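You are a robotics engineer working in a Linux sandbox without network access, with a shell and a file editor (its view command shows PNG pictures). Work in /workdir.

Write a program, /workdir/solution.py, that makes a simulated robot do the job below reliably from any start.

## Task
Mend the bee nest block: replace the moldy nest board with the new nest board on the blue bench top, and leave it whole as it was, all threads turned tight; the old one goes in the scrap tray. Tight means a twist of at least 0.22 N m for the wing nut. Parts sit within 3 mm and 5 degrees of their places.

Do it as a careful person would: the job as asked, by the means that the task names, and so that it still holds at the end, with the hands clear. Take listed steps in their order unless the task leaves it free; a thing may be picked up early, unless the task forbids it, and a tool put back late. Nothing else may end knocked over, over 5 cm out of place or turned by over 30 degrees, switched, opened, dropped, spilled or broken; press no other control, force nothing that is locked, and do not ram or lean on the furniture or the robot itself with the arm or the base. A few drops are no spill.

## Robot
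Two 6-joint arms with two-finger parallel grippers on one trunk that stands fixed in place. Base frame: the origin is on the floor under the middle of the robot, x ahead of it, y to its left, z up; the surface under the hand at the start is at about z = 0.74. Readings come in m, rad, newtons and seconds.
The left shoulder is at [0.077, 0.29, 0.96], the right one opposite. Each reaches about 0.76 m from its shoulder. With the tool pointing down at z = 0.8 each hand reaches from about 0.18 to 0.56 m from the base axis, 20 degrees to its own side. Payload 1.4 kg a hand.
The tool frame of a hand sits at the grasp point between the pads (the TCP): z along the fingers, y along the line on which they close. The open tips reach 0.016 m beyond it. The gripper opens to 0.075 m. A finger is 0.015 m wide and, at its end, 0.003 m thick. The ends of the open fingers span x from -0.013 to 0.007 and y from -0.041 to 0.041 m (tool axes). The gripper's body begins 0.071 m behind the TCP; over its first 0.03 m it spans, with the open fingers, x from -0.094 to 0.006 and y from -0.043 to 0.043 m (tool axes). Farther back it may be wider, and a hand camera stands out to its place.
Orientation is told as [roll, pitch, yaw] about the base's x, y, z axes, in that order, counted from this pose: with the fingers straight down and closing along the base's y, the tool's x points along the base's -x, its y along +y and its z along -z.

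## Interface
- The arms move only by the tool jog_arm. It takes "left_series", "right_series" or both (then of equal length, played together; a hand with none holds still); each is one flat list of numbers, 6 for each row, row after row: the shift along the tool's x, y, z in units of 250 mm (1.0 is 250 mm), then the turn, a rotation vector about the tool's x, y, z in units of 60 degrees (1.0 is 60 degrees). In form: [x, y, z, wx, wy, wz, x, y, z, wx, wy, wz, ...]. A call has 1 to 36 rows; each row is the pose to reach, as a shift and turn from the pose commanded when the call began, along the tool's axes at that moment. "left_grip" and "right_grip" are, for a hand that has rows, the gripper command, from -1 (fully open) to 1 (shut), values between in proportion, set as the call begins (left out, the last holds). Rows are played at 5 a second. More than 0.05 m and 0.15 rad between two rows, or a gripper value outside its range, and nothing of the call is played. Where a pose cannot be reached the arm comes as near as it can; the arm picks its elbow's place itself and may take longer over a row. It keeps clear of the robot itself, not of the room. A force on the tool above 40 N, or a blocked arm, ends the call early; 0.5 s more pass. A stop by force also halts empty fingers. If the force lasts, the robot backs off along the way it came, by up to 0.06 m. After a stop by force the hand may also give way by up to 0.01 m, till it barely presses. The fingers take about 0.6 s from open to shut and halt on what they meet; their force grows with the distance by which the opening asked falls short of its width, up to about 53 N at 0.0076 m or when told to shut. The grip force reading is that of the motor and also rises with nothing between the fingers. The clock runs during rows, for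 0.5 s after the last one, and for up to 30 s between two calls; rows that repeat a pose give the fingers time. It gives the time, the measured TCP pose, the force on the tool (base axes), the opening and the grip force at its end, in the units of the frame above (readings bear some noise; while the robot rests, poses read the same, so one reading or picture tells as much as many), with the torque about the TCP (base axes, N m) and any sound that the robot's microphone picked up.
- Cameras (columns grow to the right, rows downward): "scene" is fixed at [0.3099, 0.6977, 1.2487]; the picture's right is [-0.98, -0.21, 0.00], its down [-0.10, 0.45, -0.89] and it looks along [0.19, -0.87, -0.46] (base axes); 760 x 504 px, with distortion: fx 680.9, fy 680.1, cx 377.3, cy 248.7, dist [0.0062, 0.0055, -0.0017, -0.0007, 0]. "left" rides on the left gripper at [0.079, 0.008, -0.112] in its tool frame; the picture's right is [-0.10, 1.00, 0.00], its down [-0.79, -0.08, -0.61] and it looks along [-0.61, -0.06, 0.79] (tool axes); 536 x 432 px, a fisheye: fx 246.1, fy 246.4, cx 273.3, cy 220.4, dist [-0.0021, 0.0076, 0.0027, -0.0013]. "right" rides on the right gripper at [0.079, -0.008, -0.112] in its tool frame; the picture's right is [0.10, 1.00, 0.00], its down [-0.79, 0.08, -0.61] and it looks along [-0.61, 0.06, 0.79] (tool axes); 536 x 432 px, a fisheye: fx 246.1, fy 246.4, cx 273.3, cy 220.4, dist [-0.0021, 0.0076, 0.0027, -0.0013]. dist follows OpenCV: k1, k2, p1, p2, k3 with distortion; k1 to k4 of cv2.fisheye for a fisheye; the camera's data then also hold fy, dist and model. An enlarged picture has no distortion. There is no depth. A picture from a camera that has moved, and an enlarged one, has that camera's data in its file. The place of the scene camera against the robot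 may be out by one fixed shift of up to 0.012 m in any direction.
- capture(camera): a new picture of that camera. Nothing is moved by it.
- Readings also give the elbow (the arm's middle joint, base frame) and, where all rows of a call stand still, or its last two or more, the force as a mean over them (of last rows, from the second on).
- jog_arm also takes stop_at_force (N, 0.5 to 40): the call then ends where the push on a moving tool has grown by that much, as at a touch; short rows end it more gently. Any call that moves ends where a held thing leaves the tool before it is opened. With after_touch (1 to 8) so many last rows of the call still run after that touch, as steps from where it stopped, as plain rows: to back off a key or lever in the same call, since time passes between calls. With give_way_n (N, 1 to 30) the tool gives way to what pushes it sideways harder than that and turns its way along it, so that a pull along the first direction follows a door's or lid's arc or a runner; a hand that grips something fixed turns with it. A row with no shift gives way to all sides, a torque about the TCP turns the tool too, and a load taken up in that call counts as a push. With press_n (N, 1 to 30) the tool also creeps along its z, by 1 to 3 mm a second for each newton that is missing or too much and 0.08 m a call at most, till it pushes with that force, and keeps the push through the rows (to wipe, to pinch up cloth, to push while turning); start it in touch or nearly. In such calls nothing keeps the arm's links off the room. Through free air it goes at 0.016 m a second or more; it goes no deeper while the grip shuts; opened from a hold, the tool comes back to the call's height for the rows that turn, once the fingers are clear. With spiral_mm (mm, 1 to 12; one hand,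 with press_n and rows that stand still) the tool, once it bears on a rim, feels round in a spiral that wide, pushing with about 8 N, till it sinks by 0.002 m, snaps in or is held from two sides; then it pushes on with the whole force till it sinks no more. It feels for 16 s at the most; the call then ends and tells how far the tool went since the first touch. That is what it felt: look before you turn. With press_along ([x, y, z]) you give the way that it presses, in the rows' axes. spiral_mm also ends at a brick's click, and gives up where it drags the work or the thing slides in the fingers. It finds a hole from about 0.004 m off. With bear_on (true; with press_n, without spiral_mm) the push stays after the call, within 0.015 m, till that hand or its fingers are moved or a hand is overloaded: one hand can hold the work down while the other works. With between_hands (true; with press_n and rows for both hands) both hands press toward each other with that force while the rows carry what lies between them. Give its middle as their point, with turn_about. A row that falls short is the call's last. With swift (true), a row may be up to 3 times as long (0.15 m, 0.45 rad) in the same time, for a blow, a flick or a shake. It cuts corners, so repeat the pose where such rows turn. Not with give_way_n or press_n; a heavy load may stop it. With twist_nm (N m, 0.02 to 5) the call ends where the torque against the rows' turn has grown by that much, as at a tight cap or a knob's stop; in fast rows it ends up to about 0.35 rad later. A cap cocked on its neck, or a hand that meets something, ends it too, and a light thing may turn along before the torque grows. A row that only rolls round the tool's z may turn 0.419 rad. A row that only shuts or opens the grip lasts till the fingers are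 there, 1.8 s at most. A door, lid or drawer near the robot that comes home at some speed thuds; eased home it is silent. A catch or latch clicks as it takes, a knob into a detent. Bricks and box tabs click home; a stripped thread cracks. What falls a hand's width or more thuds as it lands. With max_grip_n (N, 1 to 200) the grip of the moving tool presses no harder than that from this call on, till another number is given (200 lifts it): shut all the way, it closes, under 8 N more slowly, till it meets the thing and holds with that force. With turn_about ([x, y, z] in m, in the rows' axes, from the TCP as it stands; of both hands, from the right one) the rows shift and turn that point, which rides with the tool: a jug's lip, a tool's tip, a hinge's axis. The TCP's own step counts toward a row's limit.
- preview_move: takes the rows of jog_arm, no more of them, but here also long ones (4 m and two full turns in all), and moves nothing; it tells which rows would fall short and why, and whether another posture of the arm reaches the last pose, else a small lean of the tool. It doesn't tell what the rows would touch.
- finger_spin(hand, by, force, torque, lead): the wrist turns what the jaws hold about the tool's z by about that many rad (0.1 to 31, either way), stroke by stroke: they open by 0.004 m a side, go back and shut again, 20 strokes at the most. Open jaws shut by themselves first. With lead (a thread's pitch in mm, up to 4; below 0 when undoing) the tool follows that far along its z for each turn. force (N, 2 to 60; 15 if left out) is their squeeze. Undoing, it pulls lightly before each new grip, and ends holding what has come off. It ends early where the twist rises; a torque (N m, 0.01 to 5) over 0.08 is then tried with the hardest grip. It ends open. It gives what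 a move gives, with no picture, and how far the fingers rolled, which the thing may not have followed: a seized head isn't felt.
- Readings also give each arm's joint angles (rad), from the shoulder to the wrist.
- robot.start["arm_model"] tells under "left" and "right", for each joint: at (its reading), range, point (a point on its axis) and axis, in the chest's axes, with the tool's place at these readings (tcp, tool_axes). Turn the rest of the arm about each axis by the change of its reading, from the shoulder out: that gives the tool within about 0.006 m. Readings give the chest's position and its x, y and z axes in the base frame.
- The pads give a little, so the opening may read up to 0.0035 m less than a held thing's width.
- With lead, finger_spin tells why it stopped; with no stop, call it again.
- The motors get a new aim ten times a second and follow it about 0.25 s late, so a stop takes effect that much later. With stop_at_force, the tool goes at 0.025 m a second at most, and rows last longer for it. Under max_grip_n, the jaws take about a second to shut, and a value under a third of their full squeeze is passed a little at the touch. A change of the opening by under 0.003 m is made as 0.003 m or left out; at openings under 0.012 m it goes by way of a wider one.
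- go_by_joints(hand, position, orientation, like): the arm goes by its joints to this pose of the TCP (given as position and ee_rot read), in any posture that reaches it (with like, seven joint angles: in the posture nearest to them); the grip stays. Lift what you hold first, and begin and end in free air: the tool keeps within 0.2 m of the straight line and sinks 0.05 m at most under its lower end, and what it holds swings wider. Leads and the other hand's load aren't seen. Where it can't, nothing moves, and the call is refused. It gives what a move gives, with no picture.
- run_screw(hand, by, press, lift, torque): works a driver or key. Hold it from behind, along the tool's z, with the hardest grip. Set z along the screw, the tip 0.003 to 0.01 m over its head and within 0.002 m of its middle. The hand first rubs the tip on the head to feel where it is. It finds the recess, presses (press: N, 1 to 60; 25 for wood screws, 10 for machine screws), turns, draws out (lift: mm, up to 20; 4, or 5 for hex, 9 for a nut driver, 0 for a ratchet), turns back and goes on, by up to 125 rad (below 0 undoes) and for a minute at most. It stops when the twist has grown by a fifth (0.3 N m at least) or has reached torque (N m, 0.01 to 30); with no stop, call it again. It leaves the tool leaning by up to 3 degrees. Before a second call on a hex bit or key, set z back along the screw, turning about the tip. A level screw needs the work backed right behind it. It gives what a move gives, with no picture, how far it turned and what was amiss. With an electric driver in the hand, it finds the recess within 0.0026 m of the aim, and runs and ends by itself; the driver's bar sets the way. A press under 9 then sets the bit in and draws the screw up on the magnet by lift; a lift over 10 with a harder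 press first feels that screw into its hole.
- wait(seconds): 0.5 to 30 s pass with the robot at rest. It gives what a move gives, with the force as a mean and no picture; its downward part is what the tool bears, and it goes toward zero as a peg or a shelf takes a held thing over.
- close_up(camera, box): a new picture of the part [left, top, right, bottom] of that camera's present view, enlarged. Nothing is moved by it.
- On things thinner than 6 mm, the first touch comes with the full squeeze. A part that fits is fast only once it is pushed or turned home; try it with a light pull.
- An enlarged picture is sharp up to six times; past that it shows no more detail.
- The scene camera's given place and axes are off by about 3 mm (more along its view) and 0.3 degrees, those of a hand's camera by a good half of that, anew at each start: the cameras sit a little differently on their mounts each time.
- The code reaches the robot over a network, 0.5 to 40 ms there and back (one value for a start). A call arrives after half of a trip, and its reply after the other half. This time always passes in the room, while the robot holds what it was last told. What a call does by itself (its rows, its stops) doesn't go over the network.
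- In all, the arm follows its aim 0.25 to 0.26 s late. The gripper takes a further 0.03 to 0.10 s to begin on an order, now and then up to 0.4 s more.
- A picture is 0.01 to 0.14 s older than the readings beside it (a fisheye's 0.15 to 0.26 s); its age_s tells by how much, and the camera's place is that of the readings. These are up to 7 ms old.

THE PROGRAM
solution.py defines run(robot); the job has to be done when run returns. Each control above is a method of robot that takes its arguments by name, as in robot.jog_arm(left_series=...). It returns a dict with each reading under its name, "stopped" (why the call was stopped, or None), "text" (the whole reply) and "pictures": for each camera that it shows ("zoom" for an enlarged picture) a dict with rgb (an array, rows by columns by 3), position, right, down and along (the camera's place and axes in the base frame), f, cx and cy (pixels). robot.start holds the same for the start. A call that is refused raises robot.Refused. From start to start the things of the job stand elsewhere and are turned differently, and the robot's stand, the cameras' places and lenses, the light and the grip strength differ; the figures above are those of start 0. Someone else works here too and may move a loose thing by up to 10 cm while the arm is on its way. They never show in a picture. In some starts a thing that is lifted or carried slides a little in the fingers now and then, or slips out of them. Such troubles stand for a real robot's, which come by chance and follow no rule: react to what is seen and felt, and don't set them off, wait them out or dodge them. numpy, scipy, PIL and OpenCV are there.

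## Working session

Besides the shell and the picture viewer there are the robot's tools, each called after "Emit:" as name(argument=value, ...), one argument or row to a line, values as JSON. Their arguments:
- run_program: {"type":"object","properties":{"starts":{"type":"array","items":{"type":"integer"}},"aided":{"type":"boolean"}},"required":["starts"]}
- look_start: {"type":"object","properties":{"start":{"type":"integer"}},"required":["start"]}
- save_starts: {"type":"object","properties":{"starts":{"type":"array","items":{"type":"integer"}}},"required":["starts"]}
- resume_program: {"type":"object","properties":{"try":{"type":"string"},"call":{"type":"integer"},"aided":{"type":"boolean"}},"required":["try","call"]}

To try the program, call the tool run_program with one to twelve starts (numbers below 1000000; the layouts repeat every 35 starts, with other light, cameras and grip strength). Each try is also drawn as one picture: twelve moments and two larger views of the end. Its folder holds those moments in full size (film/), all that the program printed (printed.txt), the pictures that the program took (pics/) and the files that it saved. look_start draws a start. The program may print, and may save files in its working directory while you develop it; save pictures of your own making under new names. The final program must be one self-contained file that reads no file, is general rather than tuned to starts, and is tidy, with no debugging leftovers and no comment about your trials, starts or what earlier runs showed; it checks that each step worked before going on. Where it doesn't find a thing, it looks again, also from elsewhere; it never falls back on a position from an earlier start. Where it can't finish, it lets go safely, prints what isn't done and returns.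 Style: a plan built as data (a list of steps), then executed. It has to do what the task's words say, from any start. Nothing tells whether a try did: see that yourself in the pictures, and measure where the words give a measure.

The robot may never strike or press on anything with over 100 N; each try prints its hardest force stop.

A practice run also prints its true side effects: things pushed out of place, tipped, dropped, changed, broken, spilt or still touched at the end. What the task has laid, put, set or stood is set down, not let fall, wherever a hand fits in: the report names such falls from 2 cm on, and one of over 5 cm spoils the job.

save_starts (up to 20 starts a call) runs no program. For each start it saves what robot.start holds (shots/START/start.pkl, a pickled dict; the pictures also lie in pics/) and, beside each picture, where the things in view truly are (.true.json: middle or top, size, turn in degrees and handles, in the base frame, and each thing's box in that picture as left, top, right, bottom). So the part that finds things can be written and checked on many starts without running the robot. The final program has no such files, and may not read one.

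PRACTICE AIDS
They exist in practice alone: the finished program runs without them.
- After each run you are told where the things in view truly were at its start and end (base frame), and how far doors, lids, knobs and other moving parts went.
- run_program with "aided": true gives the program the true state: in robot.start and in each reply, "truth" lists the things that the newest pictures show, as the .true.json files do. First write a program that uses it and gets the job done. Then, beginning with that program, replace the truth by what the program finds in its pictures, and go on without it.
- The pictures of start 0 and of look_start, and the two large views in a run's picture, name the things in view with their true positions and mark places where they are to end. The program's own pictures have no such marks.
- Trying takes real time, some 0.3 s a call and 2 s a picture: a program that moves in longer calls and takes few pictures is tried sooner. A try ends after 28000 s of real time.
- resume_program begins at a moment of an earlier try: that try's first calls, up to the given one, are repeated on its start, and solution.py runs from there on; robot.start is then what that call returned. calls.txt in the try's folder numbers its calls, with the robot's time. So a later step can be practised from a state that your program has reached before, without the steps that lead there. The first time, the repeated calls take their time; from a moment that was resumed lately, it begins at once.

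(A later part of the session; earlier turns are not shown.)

View /workdir/runs/035_start202/film.png

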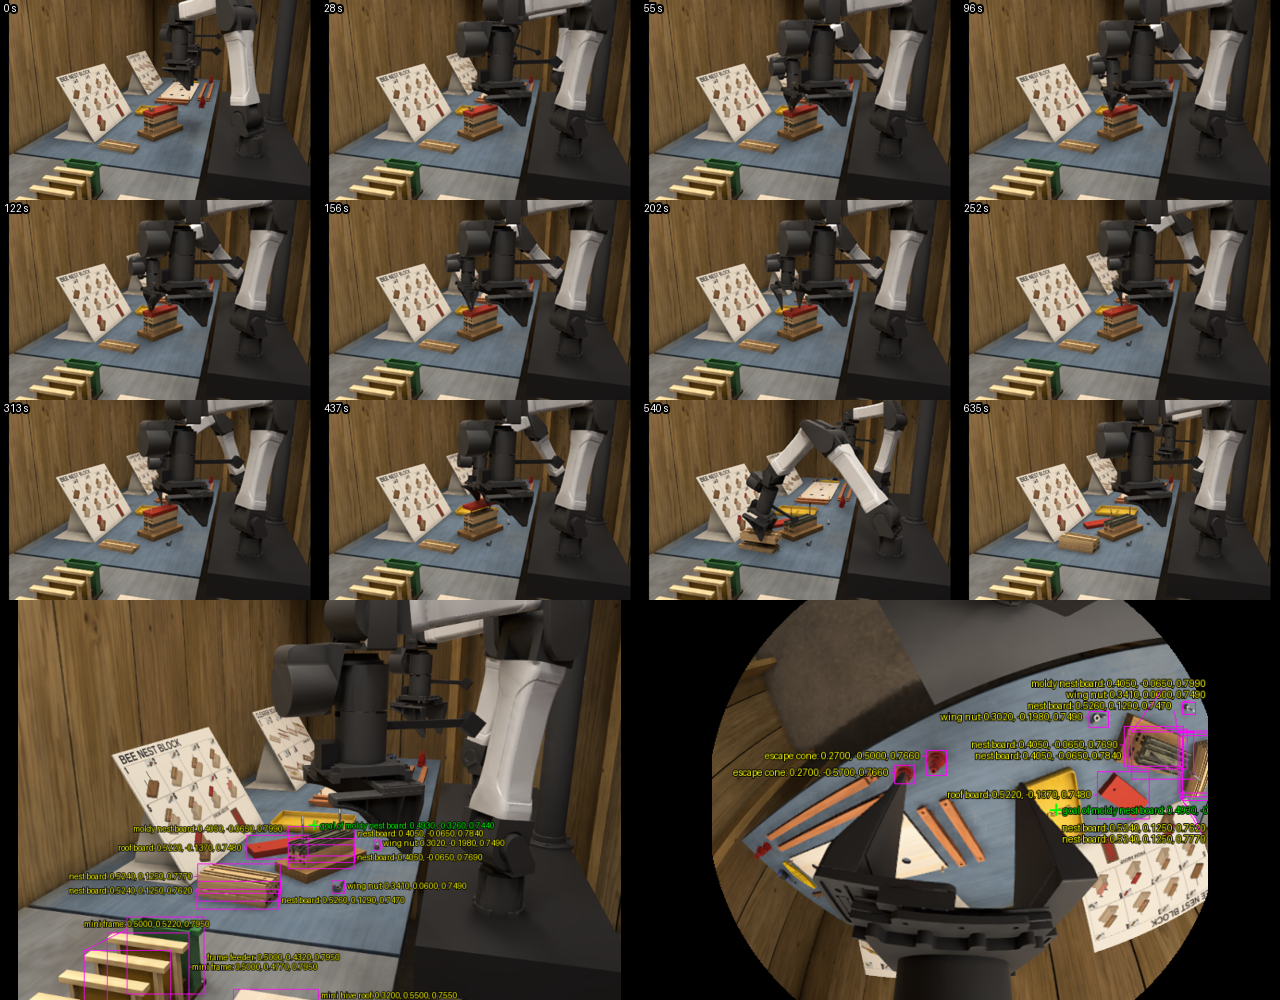

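View /workdir/runs/035_start205/film.png

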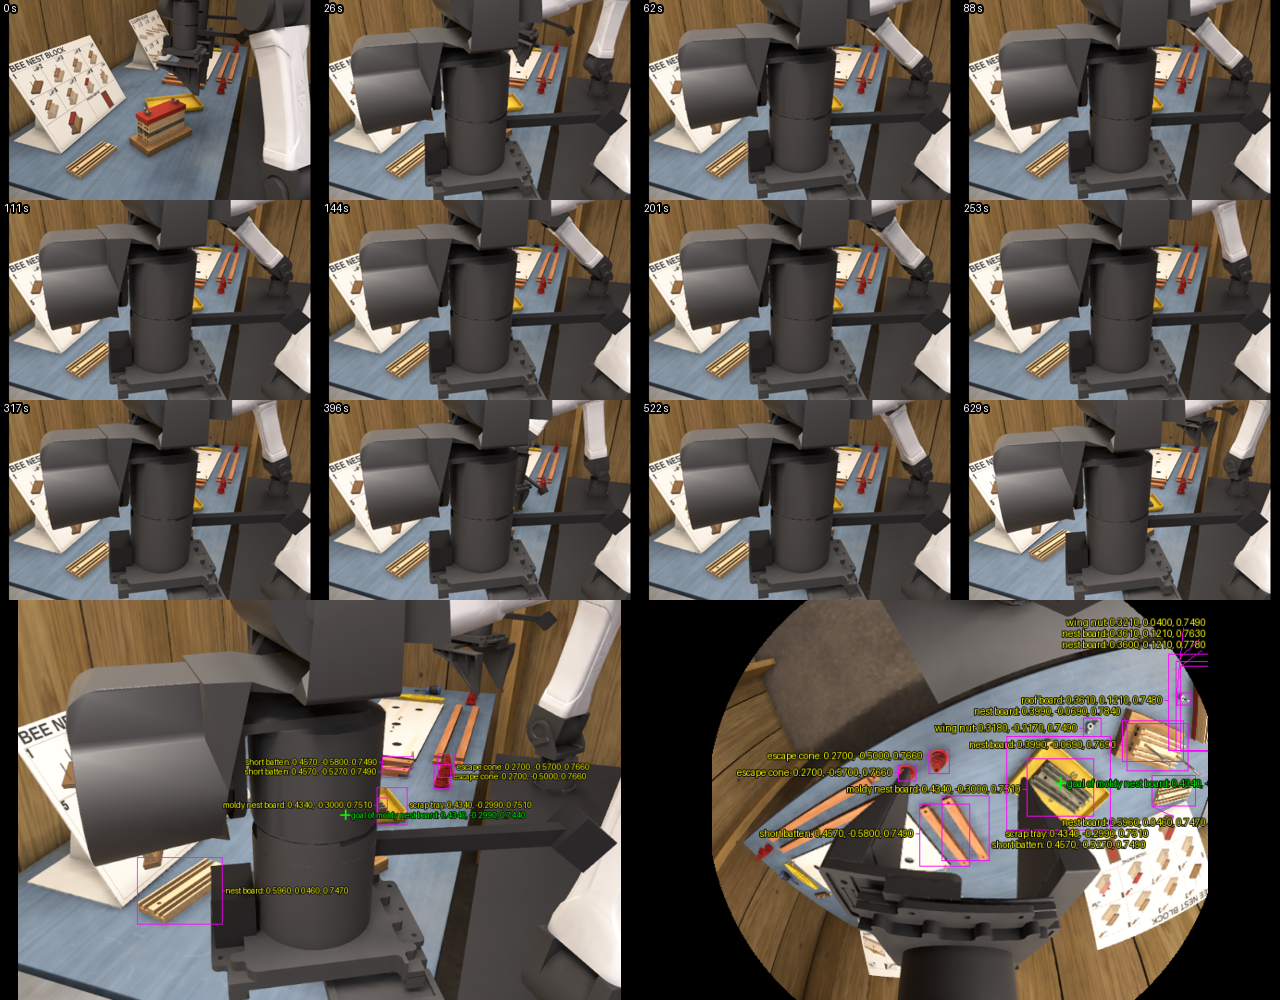

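```bash
cd /workdir/dev; cp /workdir/solution.py solution_10of12b.py; cp -r src src_bak8; wc -l src/*; cat src/g_plan.py
```

```text
   275 src/a_geom.py
   144 src/b_vision.py
   108 src/c_chain.py
   252 src/d_arm.py
   123 src/e_bench.py
   332 src/f_scene.py
   206 src/g_plan.py
   407 src/h_hands.py
   273 src/i_job.py
  2120 total


# ---------------------------------------------------------------- choosing grasps, places and paths

PINCH = 12 * MM
PINCH_HEIGHT = 8 * MM
SWEEP = 98 * DEG
NARROW = NUT[0] + 16 * MM
NO_WAY = (-1, None, None, None)


def hand_over(T, lean=0.0, back=0.0):
    """The tool's pose with the fingers pinching at T, `back` of it toward the camera, and leaning that way."""
    return T @ pose((-back, 0, 0), (0, -lean, 0)) @ pose(turn=TOOL_DOWN) @ pose((0, 0, -PINCH))


def grasps_of(kind):
    """Poses of the tool in a part's frame, what each costs, and which let the camera see the rods' foot."""
    if kind == "toppled":
        ways = np.array([(flip, lean, (np.cos(flip) - lean + 0.14) * 6 * MM)
                         for flip in (0, np.pi) for lean in np.array([9, -15, 22]) * DEG])
    elif kind == "nut":
        ways = lattice([0, np.pi], np.array([6, 10, 14, 20, 32, -15]) * DEG, [0]).reshape(-1, 3)
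    else:
        ways = lattice([0, np.pi], np.array([0, 8, 16, 24]) * DEG, np.array([0, 15, 30, 42]) * MM).reshape(-1, 3)
    _, lean, back = ways.T
    tools = np.array([hand_over(level(0, 0, PINCH_HEIGHT, flip), *way) for flip, *way in ways])
    costs = 0.6 * np.abs(lean - 9 * DEG)
    if kind in ("nut", "toppled"):
        return tools, costs, np.full(len(tools), True)
    return tools, costs + 5 * np.abs(back - 18 * MM), (back >= 0.1 * lean - 14 * MM) & (back >= 0.17 * (lean - 8 * DEG))


def footprint(size):
    return lattice(np.linspace(-0.5, 0.5, 7), np.linspace(-0.5, 0.5, 4), [0]).reshape(-1, 3) * size


class Planner(Scene):
    """A merit of 1 means ample reach and room, one of 0 that there is none left."""

    def __init__(self, robot):
        super().__init__(robot)
        self.failed_grasps = []

    def headroom(self, T, place):
        """How far a part or the fingertips rise from a pose to be clear of the place where it is."""
        return np.maximum(BENCH_Z + ROD_TOP + 16 * MM - T[..., 2, 3], 45 * MM) if place is self.block else 40 * MM

    def merit(self, poses, grasps, place=None, opening=FULL_OPENING):
        """The merit of holding a part, for each arm, grasp and pose; `place` is what it rests on."""
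        above = poses.copy()
        above[:, 2, 3] += self.headroom(poses, place)
        tools = np.array([poses, above])[:, None] @ grasps[:, None]
        reach = np.array([arm.slack(tools).min(0) for arm in self.arms]) / 0.15
        hand = hand_points(opening)
        gap, worth = np.full(reach.shape[1:], -1.0), (reach > 0).any(0)
        points, tips = carry(tools[0][worth], hand), hand[:, 2] > -20 * MM
        around = self.clearance(points, place)
        around = np.where(tips, np.maximum(around, 1.5 * MM + 0.1 * around), around - 10 * MM)
        over_bench = points[..., 2] - BENCH_Z + np.where(tips, 15 * MM, -3 * MM)
        gap[worth] = np.minimum(around, over_bench).min(-1).clip(None, 15 * MM)
        for tool in self.failed_grasps:
            gap[worth] -= 12 * MM * (np.abs(points - carry(tool, hand)).max((1, 2)) < 10 * MM)
        return np.minimum(reach, gap / (15 * MM)).clip(-1, 1)

    def ways_to_hold(self, part, threading=False):
        """The grasps of a part where it is now, with the merit and the cost of each for each arm."""
        if part.base in self.arms:
            return inv(part.offset)[None], np.where([[arm is part.base] for arm in self.arms], 1.0, -9.0), np.zeros(1)
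        grasps, costs, sighted = grasps_of(part.kind)
        merit = self.merit(part.pose()[None], grasps, part.base)[..., 0]
        keep = (merit > 0).any(0) & (sighted | (not threading))
        return grasps[keep], merit[:, keep], costs[keep]

    def ways_onward(self, part, targets, place):
        """Like ways_to_hold, for a part at the best of the targets."""
        grasps, costs, sighted = grasps_of(part.kind)
        return grasps, self.merit(targets, grasps, place).max(2) - 9 * (~sighted & (place is self.block)), costs

    def best_transfer(self, part, targets, place):
        """The merit, arm, grasp and target of the best way to take a part to one of the targets."""
        grasps, at_source, costs = self.ways_to_hold(part, place is self.block)
        if not len(grasps):
            return NO_WAY
        merit = np.minimum(at_source[..., None], self.merit(targets, grasps, place))
        a, g, t = np.unravel_index((merit - costs[:, None] - 0.002 * np.arange(len(targets))).argmax(), merit.shape)
        return merit[a, g, t], self.arms[a], grasps[g], targets[t]

    def free_spots(self, part, margin):
        """Poses on the bare bench with a margin round the part, the nearest ones first."""
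        ground = footprint(np.maximum(part.size, BOARD[1]))
        cells = GRID[::5, ::5][self.map.room[::5, ::5] > BOARD[1] / 2 + margin / 2]
        spots = np.array([pose(cell) @ turn for cell in cells for turn in ANY_TURN])
        spots = spots[on_grid(self.map.room, carry(spots, ground)).min(1) > margin / 2]
        place = part.base if isinstance(part.base, Place) and part.base is not self.block else None
        spots = spots[self.clearance(carry(spots, ground + [0, 0, 8 * MM]), place).min(1) > margin]
        return spots[np.argsort(np.linalg.norm(spots[:, :2, 3] - part.pose()[:2, 3], axis=1), kind="stable")]

    def best_spot(self, part, onward=None):
        """Like best_transfer, to a free spot from which the part can be taken again in one of the `onward` ways."""
        grasps, at_source, costs = self.ways_to_hold(part)
        best = NO_WAY
        for margin, worth in ((32 * MM, 1.0), (20 * MM, 0.6)) if len(grasps) else ():
            spots = self.free_spots(part, margin)
            for first in range(0, len(spots), 60):
                some = spots[first:first + 60]
                score = np.minimum(at_source[..., None], self.merit(some, grasps)) - costs[:, None]
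                if onward and score.max() > best[0]:
                    later, at_end, later_costs = onward
                    back = np.minimum(at_end[..., None], self.merit(some, later)) - later_costs[:, None]
                    score = np.minimum(score, back.max((0, 1))) + 0.05 * score
                a, g, t = np.unravel_index(score.argmax(), score.shape)
                far = np.linalg.norm(some[:, :2, 3] - part.pose()[:2, 3], axis=1)
                value = min(score[a, g, t], worth) - 0.5 * far[t]
                if value > best[0] and score[a, g, t] > -0.1:
                    best = (value, self.arms[a], grasps[g], some[t])
                if best[0] > min(worth, at_source.max()) - 0.5 * far[-1] - 0.1:
                    break
        if best[1] is None:
            raise Trouble(f"there is no free spot within reach for {part.name}")
        return best

    def is_hemmed_in(self, nut):
        grasps, costs, _ = grasps_of(nut.kind)
        return (self.merit(nut.pose()[None], grasps, nut.base)[..., 0] - costs).max() < 0.2

    def best_pinch(self, nut):
        """The merit, arm and grasp for taking a nut from any side, with a clear view and a clear way down."""
        grasps = np.array([hand_over(level(0, 0, PINCH_HEIGHT, yaw * DEG), lean * DEG)
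                           for lean in (9, -15, 22, -28, 32, 40) for yaw in range(0, 360, 15)])
        tools, block = nut.pose() @ grasps, self.shape_of(self.foot)[0].at(self.block.pose())
        hidden = block.hides((tools @ self.arms[0].told_mount)[:, :3, 3], nut.corners().mean(0))
        by_roof = carry(raised(tools, SEAT - self.height_of(nut) - 10 * MM), hand_points(NARROW))
        merit = self.merit(nut.pose()[None], grasps, nut.base, NARROW)[..., 0] + 0.15 * grasps[:, 2, 2] ** 2
        merit -= 9 * (hidden | (self.clearance(by_roof, nut.base).min(1) < 4 * MM))
        a, g = np.unravel_index(merit.argmax(), merit.shape)
        return merit[a, g], self.arms[a], grasps[g]

    def best_wrench(self, rod):
        """The merit, arm, grasp and middle heading for turning a nut that sits at this pose."""
        grasps, costs, _ = (ways[:4] for ways in grasps_of("nut"))
        choices = []
        for arm in self.arms:
            middle = arm.chain.bearing(rod)
            poses = np.array([level(*rod[:3, 3] + [0, 0, rise], middle + turn)
                              for turn in np.linspace(-SWEEP, SWEEP, 7) for rise in (0, 30 * MM)])
            merits = (arm.slack(poses @ grasps[:, None]).min(1) / 0.15).clip(-1, 1.5)
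            choices += [(merit - cost, arm, grasp, middle) for merit, cost, grasp in zip(merits, costs, grasps)]
        return max(choices, key=lambda choice: choice[0])

    def work_merit(self, T, stray=None):
        """How well the arms could work on the block if it stood at a pose, and get at a stray nut beside it."""
        nuts = min(self.best_wrench(T @ nut.seat)[0] for nut in self.nuts)
        if stray:
            nuts = min(nuts, gap_to_box(stray.pose()[None, :3, 3], T, FOOT)[0] / 0.09)
        if nuts < 0:
            return nuts
        grasps, costs, sighted = grasps_of("board")
        boards = self.merit((T @ self.new.seat)[None], grasps, self.block)[..., 0] - costs
        return min(nuts, boards[:, sighted].max() + 0.1, boards.max(1).min() + 0.5)

    def best_work_pose(self, stray=None):
        """The pose nearest to the block's own, with a free way to it, at which there is ample reach and room."""
        here = self.block.pose()
        shifts = lattice(np.arange(-14, 5), np.arange(-10, 11), [0]).reshape(-1, 3) * 10 * MM
        best = (self.work_merit(here, stray) + 0.3, here)
        for shift in shifts[np.argsort(np.linalg.norm(shifts, axis=1), kind="stable")][1:]:
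            if best[0] > 0.8:
                break
            way = np.array([pose(shift * share) @ here for share in (0.5, 1)])
            points = carry(way, footprint(FOOT) + [0, 0, 8 * MM])
            if on_grid(self.map.room, points).min() > 8 * MM and self.clearance(points, self.block).min() > 22 * MM:
                best = max(best, (self.work_merit(way[1], stray) - 0.001, way[1]), key=lambda choice: choice[0])
        return best[1]

    def aloft(self, arm, T, height):
        """The posture at or above a height over a pose, drawn in toward the shoulder as far as need be."""
        T = raised(T, max(height - T[2, 3], 0))
        inward = unit((arm.chain.points[0] - T[:3, 3]) * [1, 1, 0])
        poses = np.array([pose(inward * step) @ T for step in np.arange(20) * 10 * MM])
        return arm.chain.inverse(poses[(arm.slack(poses) > 0.03).argmax()])

    def best_trail(self, arm, goal):
        """Postures that lead to a pose, as low as is clear of everything."""
        start, end = arm.joints(), arm.chain.inverse(goal)
        if arm.slack(goal) < -0.08:
            raise Trouble(f"the {arm.side} arm cannot reach there")
        points = hand_points(arm.opening)
        for thing in self.known():
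            if thing.base is arm:
                points = np.vstack([points, carry(thing.offset, footprint(thing.size))])
        best = (-np.inf, None)
        for height in (None, 0.81, 0.85, 0.89, 0.92, 0.95, 0.98):
            stops = [start, *(self.aloft(arm, T, height) for T in (arm.pose(), goal) if height), end]
            if np.isnan(stops).any():
                continue
            trail = np.vstack([np.linspace(a, b, 25) for a, b in zip(stops, stops[1:])])
            tools = arm.chain.forward(trail)
            swept = carry(tools, points)
            gap = np.minimum(self.clearance(swept), swept[..., 2] - BENCH_Z).min(1)
            gone = np.append(0, np.cumsum(strides(tools)))
            wanted = np.minimum(gap[0] + 0.15 * gone, gap[-1] + 0.15 * (gone[-1] - gone)).clip(None, 25 * MM)
            best = max(best, ((gap - wanted).min(), trail), key=lambda choice: choice[0])
            if best[0] > -3 * MM:
                break
        return best[1]
```

```bash
cd /workdir/dev; cat src/i_job.py
```

```text
# ---------------------------------------------------------------- the job

LOOKOUTS = [(0.3, 0.17, 0), (0.27, 0.34, 20), (0.33, 0.06, -22), (0.36, 0.25, 0), (0.2, 0.14, -15)]  # m, m, degrees
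TRAY_SPOTS = [(0, 0), (12, 0), (-12, 0), (0, 10), (0, -10), (10, 10), (-10, 10), (10, -10), (-10, -10)]  # mm, degrees
ATTEMPTS = 16


class Job(Hands):
    """The steps of the plan. Each can be run again after a trouble, and goes on from where things are."""

    def __init__(self, robot):
        super().__init__(robot)
        self.moldy = None
        self.home = Place(self.belief, np.eye(4))

    def lookouts(self, arms, places):
        return [(arm, hand_over(level(x, y * arm.sign, 0.99, yaw * DEG * arm.sign), 17 * DEG))
                for arm in arms for x, y, yaw in places]

    def lookouts_over_block(self, arms):
        """Arms and poses for seeing what the block hides from the other lookouts."""
        T = self.block.pose()
        ways = [(arm, hand_over(level(*T[:2, 3], 0.95, arm.chain.bearing(T) + turn * DEG), -15 * DEG))
                for arm in arms for turn in (-110, 110)]
        return [(arm, tool) for arm, tool in ways if arm.slack(tool) > 0.02]

    def look_from(self, arm, tool):
        self.open_hand(arm)
        self.travel(arm, tool)
        return self.look_round(arm)

    def survey(self):
        """Find every thing and the free room on the bench, from more lookouts if need be."""
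        shots = []
        for places in (LOOKOUTS[:2], LOOKOUTS[2:]):
            if not shots or self.lost() or not all(arm.calibrated for arm in self.arms):
                shots += [(arm, self.look_from(arm, tool)) for arm, tool in self.lookouts(self.arms, places)]
        self.check_found()
        self.map = Map([arm.view(*shot) for arm, shot in shots], self.standing())

    def check_found(self):
        self.vain_searches = self.vain_searches + 1 if self.lost() else 0
        if self.lost():
            raise Trouble("cannot find " + " or ".join(thing.name for thing in self.lost()))

    def dark_board(self):
        """The board in the block whose side is far darker than the others, if there is one."""
        for place in LOOKOUTS:
            for arm, tool in self.lookouts(self.arms[::-1], [place]):
                self.look_from(arm, tool)
                eye = inv(self.block.pose()) @ arm.camera()
                if abs(eye[1, 3]) > 0.1 and self.locate(arm, self.foot, 1 * MM, demand=LENIENT):
                    shades = self.shades(arm)
                    return self.layers[shades.argmin()] if np.diff(np.sort(shades))[0] > 0.4 else None
        raise Trouble("cannot see the side of the block")

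    def find_moldy(self):
        self.moldy = self.dark_board()
        if self.moldy is None:
            raise Trouble("no board looks moldy")
        self.moldy.name, self.moldy.hue, self.new.seat = "the moldy board", None, self.moldy.seat

    def watch_block(self):
        """Measure the block with the fixed camera, with the nearer arm back where it was out of its sight."""
        arm = max(self.arms, key=lambda arm: arm.sign * self.onlooker.camera()[1, 3])
        self.travel(arm, arm.first_pose)
        self.locate(self.onlooker, self.foot, 0, demand=LENIENT)

    def note_home(self):
        self.watch_block()
        self.belief.copy(self.block.index, self.home.index)

    def bring_block_near(self):
        self.shift_block(self.best_work_pose())

    def is_at_rest(self, part):
        return part.base is not self.block and part.base not in self.arms and part.manner() == part.kind

    def is_on_bench(self, part):
        return self.is_at_rest(part) and self.height_of(part) < 2 * MM

    def take_off_nut(self, nut):
        wrench = Wrench(self, nut)
        if nut.base is self.block:
            wrench.unscrew()
        self.stand_up(nut)
        if not self.is_on_bench(nut):
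            self.lay_down(nut, wrench.ways_to_hold())

    def lay_aside(self, layer, support):
        """Move a layer from the rods onto the one that was laid aside before it, or else to a free spot."""
        on_top = support and raised(support.pose(), support.size[2])
        if self.is_on_bench(layer) or support and self.is_at_rest(layer) and distance(layer.pose(), on_top) < 15 * MM:
            return
        merit, arm, grasp, target = self.best_transfer(layer, both_ways(on_top), support.base) if support else NO_WAY
        if merit < 0.1:
            return self.lay_down(layer, self.ways_onward(layer, (self.block.pose() @ layer.seat)[None], self.block))
        self.take(arm, layer, grasp)
        self.set_down(layer, target)

    def in_tray(self, board):
        return self.is_at_rest(board) and self.height_of(board) < 10 * MM and self.tray.is_under(board.corners())

    def scrap(self, board):
        if self.in_tray(board):
            return
        spots = both_ways(np.array([level(x * MM, 0, TRAY_FLOOR, yaw * DEG) for x, yaw in TRAY_SPOTS]))
        target = self.bring(board, self.tray.pose() @ spots, self.tray.base)
        arm, spot = board.base, inv(self.tray.pose()) @ target
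        self.travel(arm, raised(target, 70 * MM) @ inv(board.offset))
        self.look(arm, self.tray, 3 * MM)
        self.set_down(board, self.tray.pose() @ spot)
        if not self.in_tray(board):
            raise Trouble(f"{board.name} is not in the tray")

    def is_seated(self, layer):
        return layer.base is self.block and abs(self.height_of(layer) - layer.seat[2, 3]) < 3 * MM

    def put_on(self, layer):
        if self.is_seated(layer):
            return
        seat = self.block.pose() @ layer.seat
        target = self.bring(layer, both_ways(seat) if layer is self.new else seat[None], self.block)
        arm = layer.base
        self.thread(layer, target, layer.seat[2, 3])
        if self.height_of(layer) - layer.seat[2, 3] > 3 * MM:
            raise Trouble(f"{layer.name} is not down on its seat")
        arm.relax()
        arm.grip(FULL_OPENING)
        layer.attach(self.block, layer.seat)
        self.withdraw(arm, self.headroom(seat, self.block))
        self.look(arm, self.foot)

    def fetch_nut(self, wrench):
        """Get a loose nut into the hand that is to turn it, by way of the other hand if need be."""
        nut, arm, ways = wrench.nut, wrench.arm, wrench.ways_to_hold()

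        def merits():
            return self.merit(nut.pose()[None], ways[0], nut.base)[self.arms.index(arm), :, 0]

        self.stand_up(nut)
        if nut.base is arm and abs(tilt_of(nut.offset) - tilt_of(wrench.grasp)) < 3 * DEG:
            return
        if nut.base in self.arms or merits().max() < 0.1:
            self.lay_down(nut, ways)
        self.take(arm, nut, ways[0][merits().argmax()])

    def screw_on(self, nut):
        wrench = Wrench(self, nut)
        if nut.base is self.block:
            wrench.come(TIGHTEN)
        else:
            self.fetch_nut(wrench)
            wrench.start_thread()
        wrench.run_down()
        wrench.leave()

    def tighten(self, nut):
        wrench = Wrench(self, nut)
        wrench.come(TIGHTEN)
        wrench.tighten()
        wrench.leave()

    def return_block(self):
        """Put the block where it stood at first, each time allowing for half of the last miss."""
        seats, allowance = np.array([nut.seat for nut in self.nuts]), np.zeros(6)
        for k in range(6):
            self.watch_block()
            off = distance(self.block.pose() @ seats, self.home.pose() @ seats).max()
            if off < 1.6 * MM or k == 5:
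                break
            if k and off < 8 * MM:
                allowance += as_six(inv(self.block.pose()) @ self.home.pose()) / 2
            self.shift_block(self.home.pose() @ nudge(allowance))
        if off > 15 * MM:
            raise Trouble("the block is not back in its place")

    def inspect(self):
        if self.dark_board():
            raise Trouble("there is still a dark board in the block")

    def free_hand(self, arm):
        """Take a hand up from whatever it was at, with its part if it still has it and that comes along."""
        arm.relax()
        part = self.held(arm)
        if part and self.in_fingers(part) and self.is_over_rods(part) and self.height_of(part) < ROD_TOP:
            try:
                self.glide(part, ROD_TOP + 3 * MM)
            except Trouble:
                self.lose(part)
        elif part and not self.in_fingers(part):
            self.lose(part)
        if not self.held(arm):
            self.open_hand(arm)
        if arm.pose()[2, 3] < 0.92:
            self.withdraw(arm, 0.92 - arm.pose()[2, 3])

    def recover(self):
        """After a trouble: free the hands, and find what is not where it was."""
        for arm in self.arms:
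            self.free_hand(arm)
        free = sorted((arm for arm in self.arms if not self.held(arm)), key=lambda arm: arm.pose()[2, 3])
        self.block.loosen(2 * MM)
        if self.lost():
            self.look_round(free[0])
        if not self.map:
            return
        for arm, tool in (self.lookouts(free, LOOKOUTS[:2]) + self.lookouts_over_block(free)
                          + self.lookouts(free, LOOKOUTS[2:])):
            if self.lost():
                self.look_from(arm, tool)
        self.check_found()

    def stand_clear(self):
        """Put down whatever is still held, and take both hands away."""
        for arm in self.arms:
            self.free_hand(arm)
        for arm in self.arms:
            if self.held(arm):
                self.lay_down(self.held(arm))
            self.park(arm)


def first_steps(job):
    return [("find the things on the bench", job.survey),
            ("tell which board is moldy", job.find_moldy),
            ("note where the block stands", job.note_home)]


def repair_steps(job):
    above = job.layers[:job.layers.index(job.moldy):-1]
    return [("bring the block within easy reach", job.bring_block_near),
            *[(f"take off {nut.name}", job.take_off_nut, nut) for nut in job.nuts],
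            *[(f"lay {layer.name} aside", job.lay_aside, layer, support)
              for layer, support in zip(above, [None, *above])],
            ("put the moldy board in the scrap tray", job.scrap, job.moldy),
            *[(f"put {layer.name} on the block", job.put_on, layer) for layer in [job.new, *above[::-1]]],
            *[(f"screw {nut.name} on", job.screw_on, nut) for nut in job.nuts],
            *[(f"tighten {nut.name}", job.tighten, nut) for nut in job.nuts],
            *[(f"check that {nut.name} is still tight", job.tighten, nut) for nut in job.nuts],
            ("put the block back in its place", job.return_block),
            ("look the block over", job.inspect)]


def last_steps(job):
    return [("take the hands away", job.stand_clear)]


def execute(job, plan):
    """Run the steps in their order, each until it has worked; tells whether all of them did."""
    for k, (what, action, *things) in enumerate(plan):
        for attempt in range(ATTEMPTS):
            try:
                if attempt and action != job.stand_clear:
                    job.recover()
                action(*things)
                print("done:", what)
                break
            except Exception as trouble:
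                print(f"trying to {what}: {trouble}")
        else:
            print("not done:", "; ".join(step[0] for step in plan[k:]))
            return False
    return True


def run(robot):
    job = Job(robot)
    mended = execute(job, first_steps(job)) and execute(job, repair_steps(job))
    execute(job, last_steps(job))
    print("The nest block is mended." if mended else "The nest block is not mended.")
```

```bash
cd /workdir/dev; cat src/f_scene.py
```

```text
# ---------------------------------------------------------------- the things, and looking at them

QUALITY = {"foot": 0.55, "board": 0.56, "roof": 0.56, "tray": 0.56, "nut": 0.45, "toppled": 0.42}
LENIENT, CONVINCING = 0.66, 0.6
VAGUENESS = {"nut": np.array([0.3, 0.3, 5, 100, 100, 30]) * MM, "toppled": np.array([1, 1, 3, 300, 400, 60]) * MM,
             "tray": six(4 * MM, 0.02), "askew": np.array([1, 1, 4, 40, 40, 10]) * MM}
LEEWAY = {"nut": (0, 0, 0.25), "toppled": (0.15, 0.25, 0.15), "askew": (0.03, 0.02, 0.01)}
WIDE = np.array([10 * MM, 10 * MM, 8 * MM, 0.04, 0.04, 0.08])
AS_IT_IS = [np.eye(4)]
ANY_TURN = [level(0, 0, 0, yaw * DEG) for yaw in range(0, 180, 20)]
SLIGHT_TURNS = [level(0, 0, 0, yaw * DEG) for yaw in (0, -10, 10)]
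LEANING = [pose((0, 0, 10 * MM), np.array(tilt) * way * DEG) for tilt in ((14, 0, 0), (28, 0, 0), (0, 10, 0))
           for way in (-1, 1)]


class Place:
    """Where on the bench something of this length stands: x, y and yaw, as entries of the belief."""

    def __init__(self, belief, T, length=FOOT[0]):
        self.belief, self.length = belief, length
        self.index = belief.add(np.zeros(3), np.zeros(3))
        self.move(T)

    def pose(self, entries=None):
        x, y, yaw = self.belief.mean[self.index] if entries is None else entries
        return level(x, y, BENCH_Z, yaw)

    def move(self, T):
        self.belief.mean[self.index] = [*T[:2, 3], yaw_of(T)]

    def loosen(self, doubt):
        self.belief.loosen(self.index, [doubt, doubt, 2 * doubt / self.length])


class Thing:
    """A thing at an offset from its base, which is a place or the arm that holds it.

    `seat` is its pose in the whole block and `seen` the pose in which it showed last; `missing` tells that it
    has yet to be seen where it is thought to be. A nut that lies on its side is of the kind "toppled".
    """

    def __init__(self, name, kind, seat=None):
        self.name, self.kind, self.seat, self.hue = name, kind, seat, HUES.get(kind)
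        self.base, self.offset, self.missing, self.seen = None, np.eye(4), True, None

    @property
    def size(self):
        return SIZES[self.kind]

    def manner(self):
        """Its kind, or that it rests at a slant."""
        return "askew" if tilt_of(self.offset) > 1 * DEG else self.kind

    def pose(self):
        return self.base.pose() @ self.offset

    def corners(self):
        return carry(self.pose(), box(self.size))

    def attach(self, base, offset):
        self.base, self.offset, self.missing = base, offset, False

    def is_under(self, points):
        return (np.abs(carry(inv(self.pose()), points)[:, :2]) < self.size[:2] / 2).all()


class Scene:
    """The things of the job, and what the cameras tell of them."""

    def __init__(self, robot):
        self.belief = Belief()
        self.arms = [Arm(robot, side, self.belief) for side in ("left", "right")]
        self.onlooker = Onlooker(robot, self.belief)
        self.block = Place(self.belief, np.eye(4))
        self.foot = Thing("the block", "foot", np.eye(4))
        self.layers = [Thing(f"nest board {k + 1}", "board", level(0, 0, FOOT[2] + k * BOARD[2], 0))
                       for k in range(BOARD_COUNT)]
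        self.layers.append(Thing("the roof", "roof", level(0, 0, SEAT - ROOF[2], 0)))
        self.nuts = [Thing(f"wing nut {k + 1}", "nut", level(x, 0, SEAT, 90 * DEG))
                     for k, x in enumerate((ROD_X, -ROD_X))]
        self.new, self.tray = Thing("the new nest board", "board"), Thing("the scrap tray", "tray")
        self.things = [self.foot, *self.layers, *self.nuts, self.new, self.tray]
        for part in (self.foot, *self.layers, *self.nuts):
            part.attach(self.block, part.seat)
        self.foot.missing, self.map, self.vain_searches = True, None, 0

    def known(self):
        return [thing for thing in self.things if not thing.missing]

    def lost(self):
        return [thing for thing in self.things if thing.missing]

    def standing(self):
        return [thing for thing in self.known() if isinstance(thing.base, Place)]

    def held(self, arm):
        return next((thing for thing in self.things if thing.base is arm), None)

    def stack(self):
        """The layers that are on the rods, from the bottom up."""
        layers = [thing for thing in self.known() if thing.base is self.block and thing.kind in ("board", "roof")]
        return sorted(layers, key=lambda layer: layer.offset[2, 3])

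    def height_of(self, part):
        return part.pose()[2, 3] - BENCH_Z

    def fallen(self, part, T):
        """The pose in which a part rests straight below a pose."""
        floors = [other.pose()[2, 3] + (TRAY_FLOOR if other is self.tray else other.size[2])
                  for other in self.standing()
                  if other is not part and other not in self.nuts and other.is_under(T[None, :3, 3])]
        return level(*T[:2, 3], max(floors, default=BENCH_Z), yaw_of(T))

    def put(self, thing, T, doubt):
        """Note that a thing stands by itself at about this pose."""
        place = self.block if thing is self.foot else Place(self.belief, T, thing.size[0])
        place.move(T)
        place.loosen(doubt)
        thing.attach(place, inv(place.pose()) @ T)

    def is_over_rods(self, part):
        return np.linalg.norm((inv(self.block.pose()) @ part.pose() - part.seat)[:2, 3]) < 10 * MM

    def lose(self, part):
        """Note that a part has left the fingers, and is to be looked for below them."""
        if self.is_over_rods(part) and part.kind != "toppled":
            part.attach(self.block, inv(self.block.pose()) @ part.pose())
        else:
            self.put(part, self.fallen(part, part.pose()), 10 * MM)
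        part.missing = True

    def shape_of(self, thing):
        """A thing's shape, and the things that this shape stands for."""
        shape, stack = SHAPES[thing.kind], self.stack() if thing is self.foot else []
        if stack:
            shape += SHAPES[stack[-1].kind].at(stack[-1].offset)
        if len(stack) > 1:
            shape += cuboid(BOARD * [1, 1, len(stack) - 1]).at(stack[0].seat)
        return shape, [thing, *stack]

    def fit(self, viewer, thing, T, spread, picture=None, stances=AS_IT_IS, demand=1.0):
        """A thing's pose in the camera's frame, from about T; None if the picture does not show it there."""
        shape, members = self.shape_of(thing)
        others = [BULK[other.kind].at(other.pose()) for other in self.known()
                  if other not in members and not (other.base is self.block and self.foot.missing)]
        hands = [hand_shape(arm.opening).at(arm.pose()) for arm in self.arms]
        cover = total(others).blank(0.4 * MM) + total(hands).blank(0.8 * MM)
        if picture is None:
            points = (shape.at(T) + cover).seen_from(viewer.camera()[:3, 3])[:, 0]
            if viewer.sees(points).sum() < FEWEST_MARKS:
                return None
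            picture = viewer.photo(np.vstack([points + 2 * spread[:3] * way for way in (-1, 1)]))
        fits = [fit_shape(picture, shape + cover.at(inv(G)), inv(viewer.camera()) @ G, spread) for G in T @ stances]
        best = max(filter(None, fits), key=lambda fit: fit.quality, default=None)
        return best if best and best.quality > demand * QUALITY[thing.kind] else None

    def mismatch(self, viewer, thing, seen):
        """The entries of the belief that decide where a standing thing shows, and how they miss the pose seen."""
        return (np.append(viewer.errors, thing.base.index),
                lambda x: as_six(inv(viewer.camera(x[:-3]) @ seen) @ thing.base.pose(x[-3:]) @ thing.offset))

    def learn(self, viewer, thing, fit):
        """Correct a standing thing's place, and the viewer's errors, by a fit; False if the two disagree."""
        thing.seen = viewer.camera() @ fit.pose
        same_way = np.cos(yaw_of(thing.seen) - yaw_of(thing.pose())) > 0
        noise = 2 * fit.covariance + np.diag(VAGUENESS.get(thing.manner(), six(0.25 * MM, 0.001)) ** 2)
        return self.belief.update(*self.mismatch(viewer, thing, turned(fit.pose, 0 if same_way else np.pi)), noise)

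    def locate(self, viewer, thing, doubt, picture=None, demand=1.0):
        """Look for a standing thing near its known place, from which it may have moved by `doubt`."""
        thing.base.loosen(doubt)
        index, miss = self.mismatch(viewer, thing, inv(viewer.camera()) @ thing.pose())
        _, _, covariance = self.belief.linearise(index, miss, self.belief.mean[index])
        spread = np.minimum(np.sqrt(np.diag(covariance)) + six(0.6 * MM, 0.002), WIDE)
        spread[3:] = np.maximum(spread[3:], LEEWAY.get(thing.manner(), 0))
        fit = self.fit(viewer, thing, thing.pose(), spread, picture, demand=demand)
        return fit is not None and self.learn(viewer, thing, fit)

    def look(self, arm, thing, doubt=1 * MM, picture=None):
        """Measure a standing thing; a second try allows for more, in its place and in the arm's errors."""
        if self.locate(arm, thing, doubt, picture):
            return
        self.belief.loosen(arm.bend, np.full(6, 2 * BEND))
        if not self.locate(arm, thing, 6 * MM, demand=LENIENT):
            thing.missing = True
            raise Trouble(f"{thing.name} is not where it was")

    def likely_poses(self, thing, view):
        """Where a view suggests that a thing stands, and where it was last thought to be."""
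        others = [other for other in self.standing() if other not in (thing, self.tray)
                  and not (other.base is self.block and (thing is self.foot or self.foot.missing))]
        cover = total(solid(other.corners()) for other in others).blank(4 * MM)
        faces = [(thing, 0)]
        if thing is self.foot:
            faces = [(top, top.offset[2, 3]) for top in self.stack()[-1:]] + faces
        elif thing.base and self.height_of(thing) > 10 * MM:
            faces.append((thing, self.fallen(thing, thing.pose())[2, 3] - BENCH_Z))
        near = thing.pose() if self.map else None
        maps = [(face, view.plane(floor + face.size[2] / 2, cover)) for face, floor in faces]
        if thing in self.nuts:
            ledge = gap_to_box(GRID + 10 * MM * UP, self.block.pose(), FOOT) < 0
            maps.append((thing, view.patch(ledge, FOOT[2] + 6 * MM, cover)))
        poses = [candidates(tone, face.size, face.hue, near) for face, tone in maps]
        if self.map:
            poses = [[T for T in some if distance(T, near) < 0.25 and self.map.gap(T[None, :3, 3]) > 0]
                     for some in poses]
        poses = [T for some in poses for T in some[:3]]
        if self.map or not thing.missing:
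            poses.insert(0 if self.map else 1, thing.pose())
        return poses if thing in (self.foot, self.tray) else [self.fallen(thing, T) for T in poses]

    def spot(self, arm, thing, view):
        """Look for a standing thing all over a view; a part may have fallen, and lie on its side or at a slant.

        Much looks a little like a nut, so a doubtful one counts only after whole searches have shown no better.
        """
        ways, least = [(thing.kind, SLIGHT_TURNS, WIDE)], 0
        if thing in self.nuts:
            least = CONVINCING - 0.05 * self.vain_searches
            ways = [("nut", ANY_TURN, np.array([4, 4, 2, 10, 10, 150]) * MM),
                    ("toppled", both_ways(np.array(ANY_TURN)), np.array([4, 4, 2, 150, 250, 150]) * MM)]
        elif self.map and thing.kind in ("board", "roof"):
            ways.append((thing.kind, LEANING, WIDE * [1, 1, 1, 2, 1.5, 1]))
        doubtful = []
        for T, (kind, stances, spread) in itertools.product(self.likely_poses(thing, view), ways):
            thing.kind = kind
            fit = self.fit(arm, thing, T, spread, stances=stances)
            if fit and least < fit.quality < CONVINCING:
                doubtful.append((fit, kind, T[2, 3]))
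            elif fit and fit.quality >= CONVINCING and self.adopt(arm, thing, fit, kind, T[2, 3]):
                return True
        return any(self.adopt(arm, thing, *find) for find in sorted(doubtful, key=lambda find: -find[0].quality))

    def adopt(self, arm, thing, fit, kind, floor):
        """Take it that a fit shows a thing that rests at this height, unless the two disagree."""
        before, thing.kind = (thing.base, thing.offset, thing.missing), kind
        if thing.missing:
            found = arm.camera() @ fit.pose
            if thing.base and thing.kind != "toppled" and np.cos(yaw_of(found) - yaw_of(thing.pose())) < 0:
                found = turned(found, np.pi)
            askew = self.map and thing.kind in ("board", "roof") and tilt_of(found) > 4 * DEG
            self.put(thing, found if askew else level(*found[:2, 3], floor, yaw_of(found)), 50 * MM)
        if self.learn(arm, thing, fit):
            arm.calibrated |= thing is self.foot
            return True
        if thing is self.foot:
            self.belief.loosen(arm.offsets, np.full(6, 0.01))
        thing.base, thing.offset, thing.missing = before
        return False

    def spot_on_rods(self, arm, part):
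        """Look for a part that was lost over the rods, at every height at which it can have stayed."""
        top, nut = [self.foot, *self.stack()][-1], part in self.nuts
        if nut:
            part.kind = "nut"
        lowest, yaw = top.offset[2, 3] + top.size[2], yaw_of(part.offset)
        spread = np.array([1.5 * MM, 1.5 * MM, 3 * MM, 0.01, 0.02, 0.15 if nut else 0.01])
        for height in np.arange(lowest, ROD_TOP + 5 * MM, 9 * MM):
            T = self.block.pose() @ level(part.seat[0, 3], 0, height, yaw)
            fit = self.fit(arm, part, T, spread, stances=ANY_TURN if nut else AS_IT_IS)
            found = fit and inv(self.block.pose()) @ arm.camera() @ fit.pose
            if fit and found[2, 3] > lowest - 4 * MM:
                height = found[2, 3] if found[2, 3] > lowest + 3 * MM else lowest
                part.attach(self.block, level(part.seat[0, 3], 0, height, yaw_of(found)))
                return True
        return False

    def look_round(self, arm):
        """Look for the block and for all that is missing; gives the picture and the motors' angles."""
        shot = arm.photo(), arm.motors
        if not arm.fingers_found:
            arm.fingers_found = arm.find_fingers()
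        self.spot(arm, self.foot, arm.view(*shot))
        for thing in self.lost():
            if thing is not self.foot and not (thing.base is self.block and self.spot_on_rods(arm, thing)):
                self.spot(arm, thing, arm.view(*shot))
        return shot

    def in_fingers(self, part):
        return abs(part.base.opening - part.size[1]) < 5 * MM

    def check_grip(self, part):
        if not self.in_fingers(part):
            raise Trouble(f"{part.name} is not in the fingers")

    def gauge_held(self, part):
        """Measure how a part sits in the fingers."""
        self.check_grip(part)
        if part.kind == "toppled":
            return
        arm = part.base
        close = np.array([2.5 * MM, 0.6 * MM, 2 * MM, 0.012, 0.04, 0.15 if part.kind == "nut" else 0.01])
        fit = (self.fit(arm, part, part.pose(), close)
               or self.fit(arm, part, part.pose(), close * [4, 1, 3, 1, 5, 2], demand=LENIENT))
        if fit is None:
            raise Trouble(f"cannot make out {part.name} in the fingers")
        part.offset = inv(arm.pose()) @ arm.camera() @ fit.pose

    def gauge_nut(self, arm, nut, search=False):
        """Measure the block, and the turn and the height of a nut on its rod."""
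        picture = arm.photo(carry(nut.pose(), corners((-0.04, -0.04, -0.005), (0.04, 0.04, 0.02))))
        self.look(arm, self.foot, picture=picture)
        spread = np.array([0.5 * MM, 0.5 * MM, 1.5 * MM, 0.003, 0.003, 0.15])
        fit = (not search and self.fit(arm, nut, nut.pose(), spread, picture)
               or self.fit(arm, nut, nut.pose(), spread, picture, ANY_TURN, LENIENT))
        if fit is None:
            nut.missing = True
            raise Trouble(f"cannot make out {nut.name} on its rod")
        found = inv(self.block.pose()) @ arm.camera() @ fit.pose
        nut.offset = level(nut.seat[0, 3], 0, found[2, 3], yaw_of(found))

    def shades(self, arm):
        """How bright the side of each nest board in the block is."""
        picture = arm.photo(carry(self.block.pose(), box(np.append(ROOF[:2], SEAT))))
        seen = inv(arm.camera()) @ self.block.pose()
        side = np.sign(inv(seen)[1, 3]) * BOARD[1] / 2
        face = lattice(np.linspace(-0.06, 0.06, 30), [side], np.linspace(4, 11, 4) * MM).reshape(-1, 3)
        pixels = [picture.project(carry(seen @ board.seat, face)) for board in self.layers[:-1]]
        return np.median(tones(picture.colours(np.array(pixels))).sum(2), axis=1)

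    def clearance(self, points, ignore=None):
        """How far points are from all that stands on the bench, but for what stands at one place."""
        gaps = [gap_to_box(points, np.eye(4), ROBOT_STAND)] + ([self.map.gap(points)] if self.map else [])
        gaps += [np.linalg.norm(points[..., :2] - arm.chain.points[0, :2], axis=-1) - 0.07 for arm in self.arms]
        for thing in self.things:
            if isinstance(thing.base, Place) and not (ignore and distance(thing.base.pose(), ignore.pose()) < 25 * MM):
                gaps.append(gap_to_box(points, thing.pose(), thing.size))
                if thing is self.foot:
                    gaps.append(gap_to_box(points, thing.pose(), np.array([2 * ROD_X + 8 * MM, 20 * MM, ROD_TOP])))
        return np.min(gaps, 0)
```

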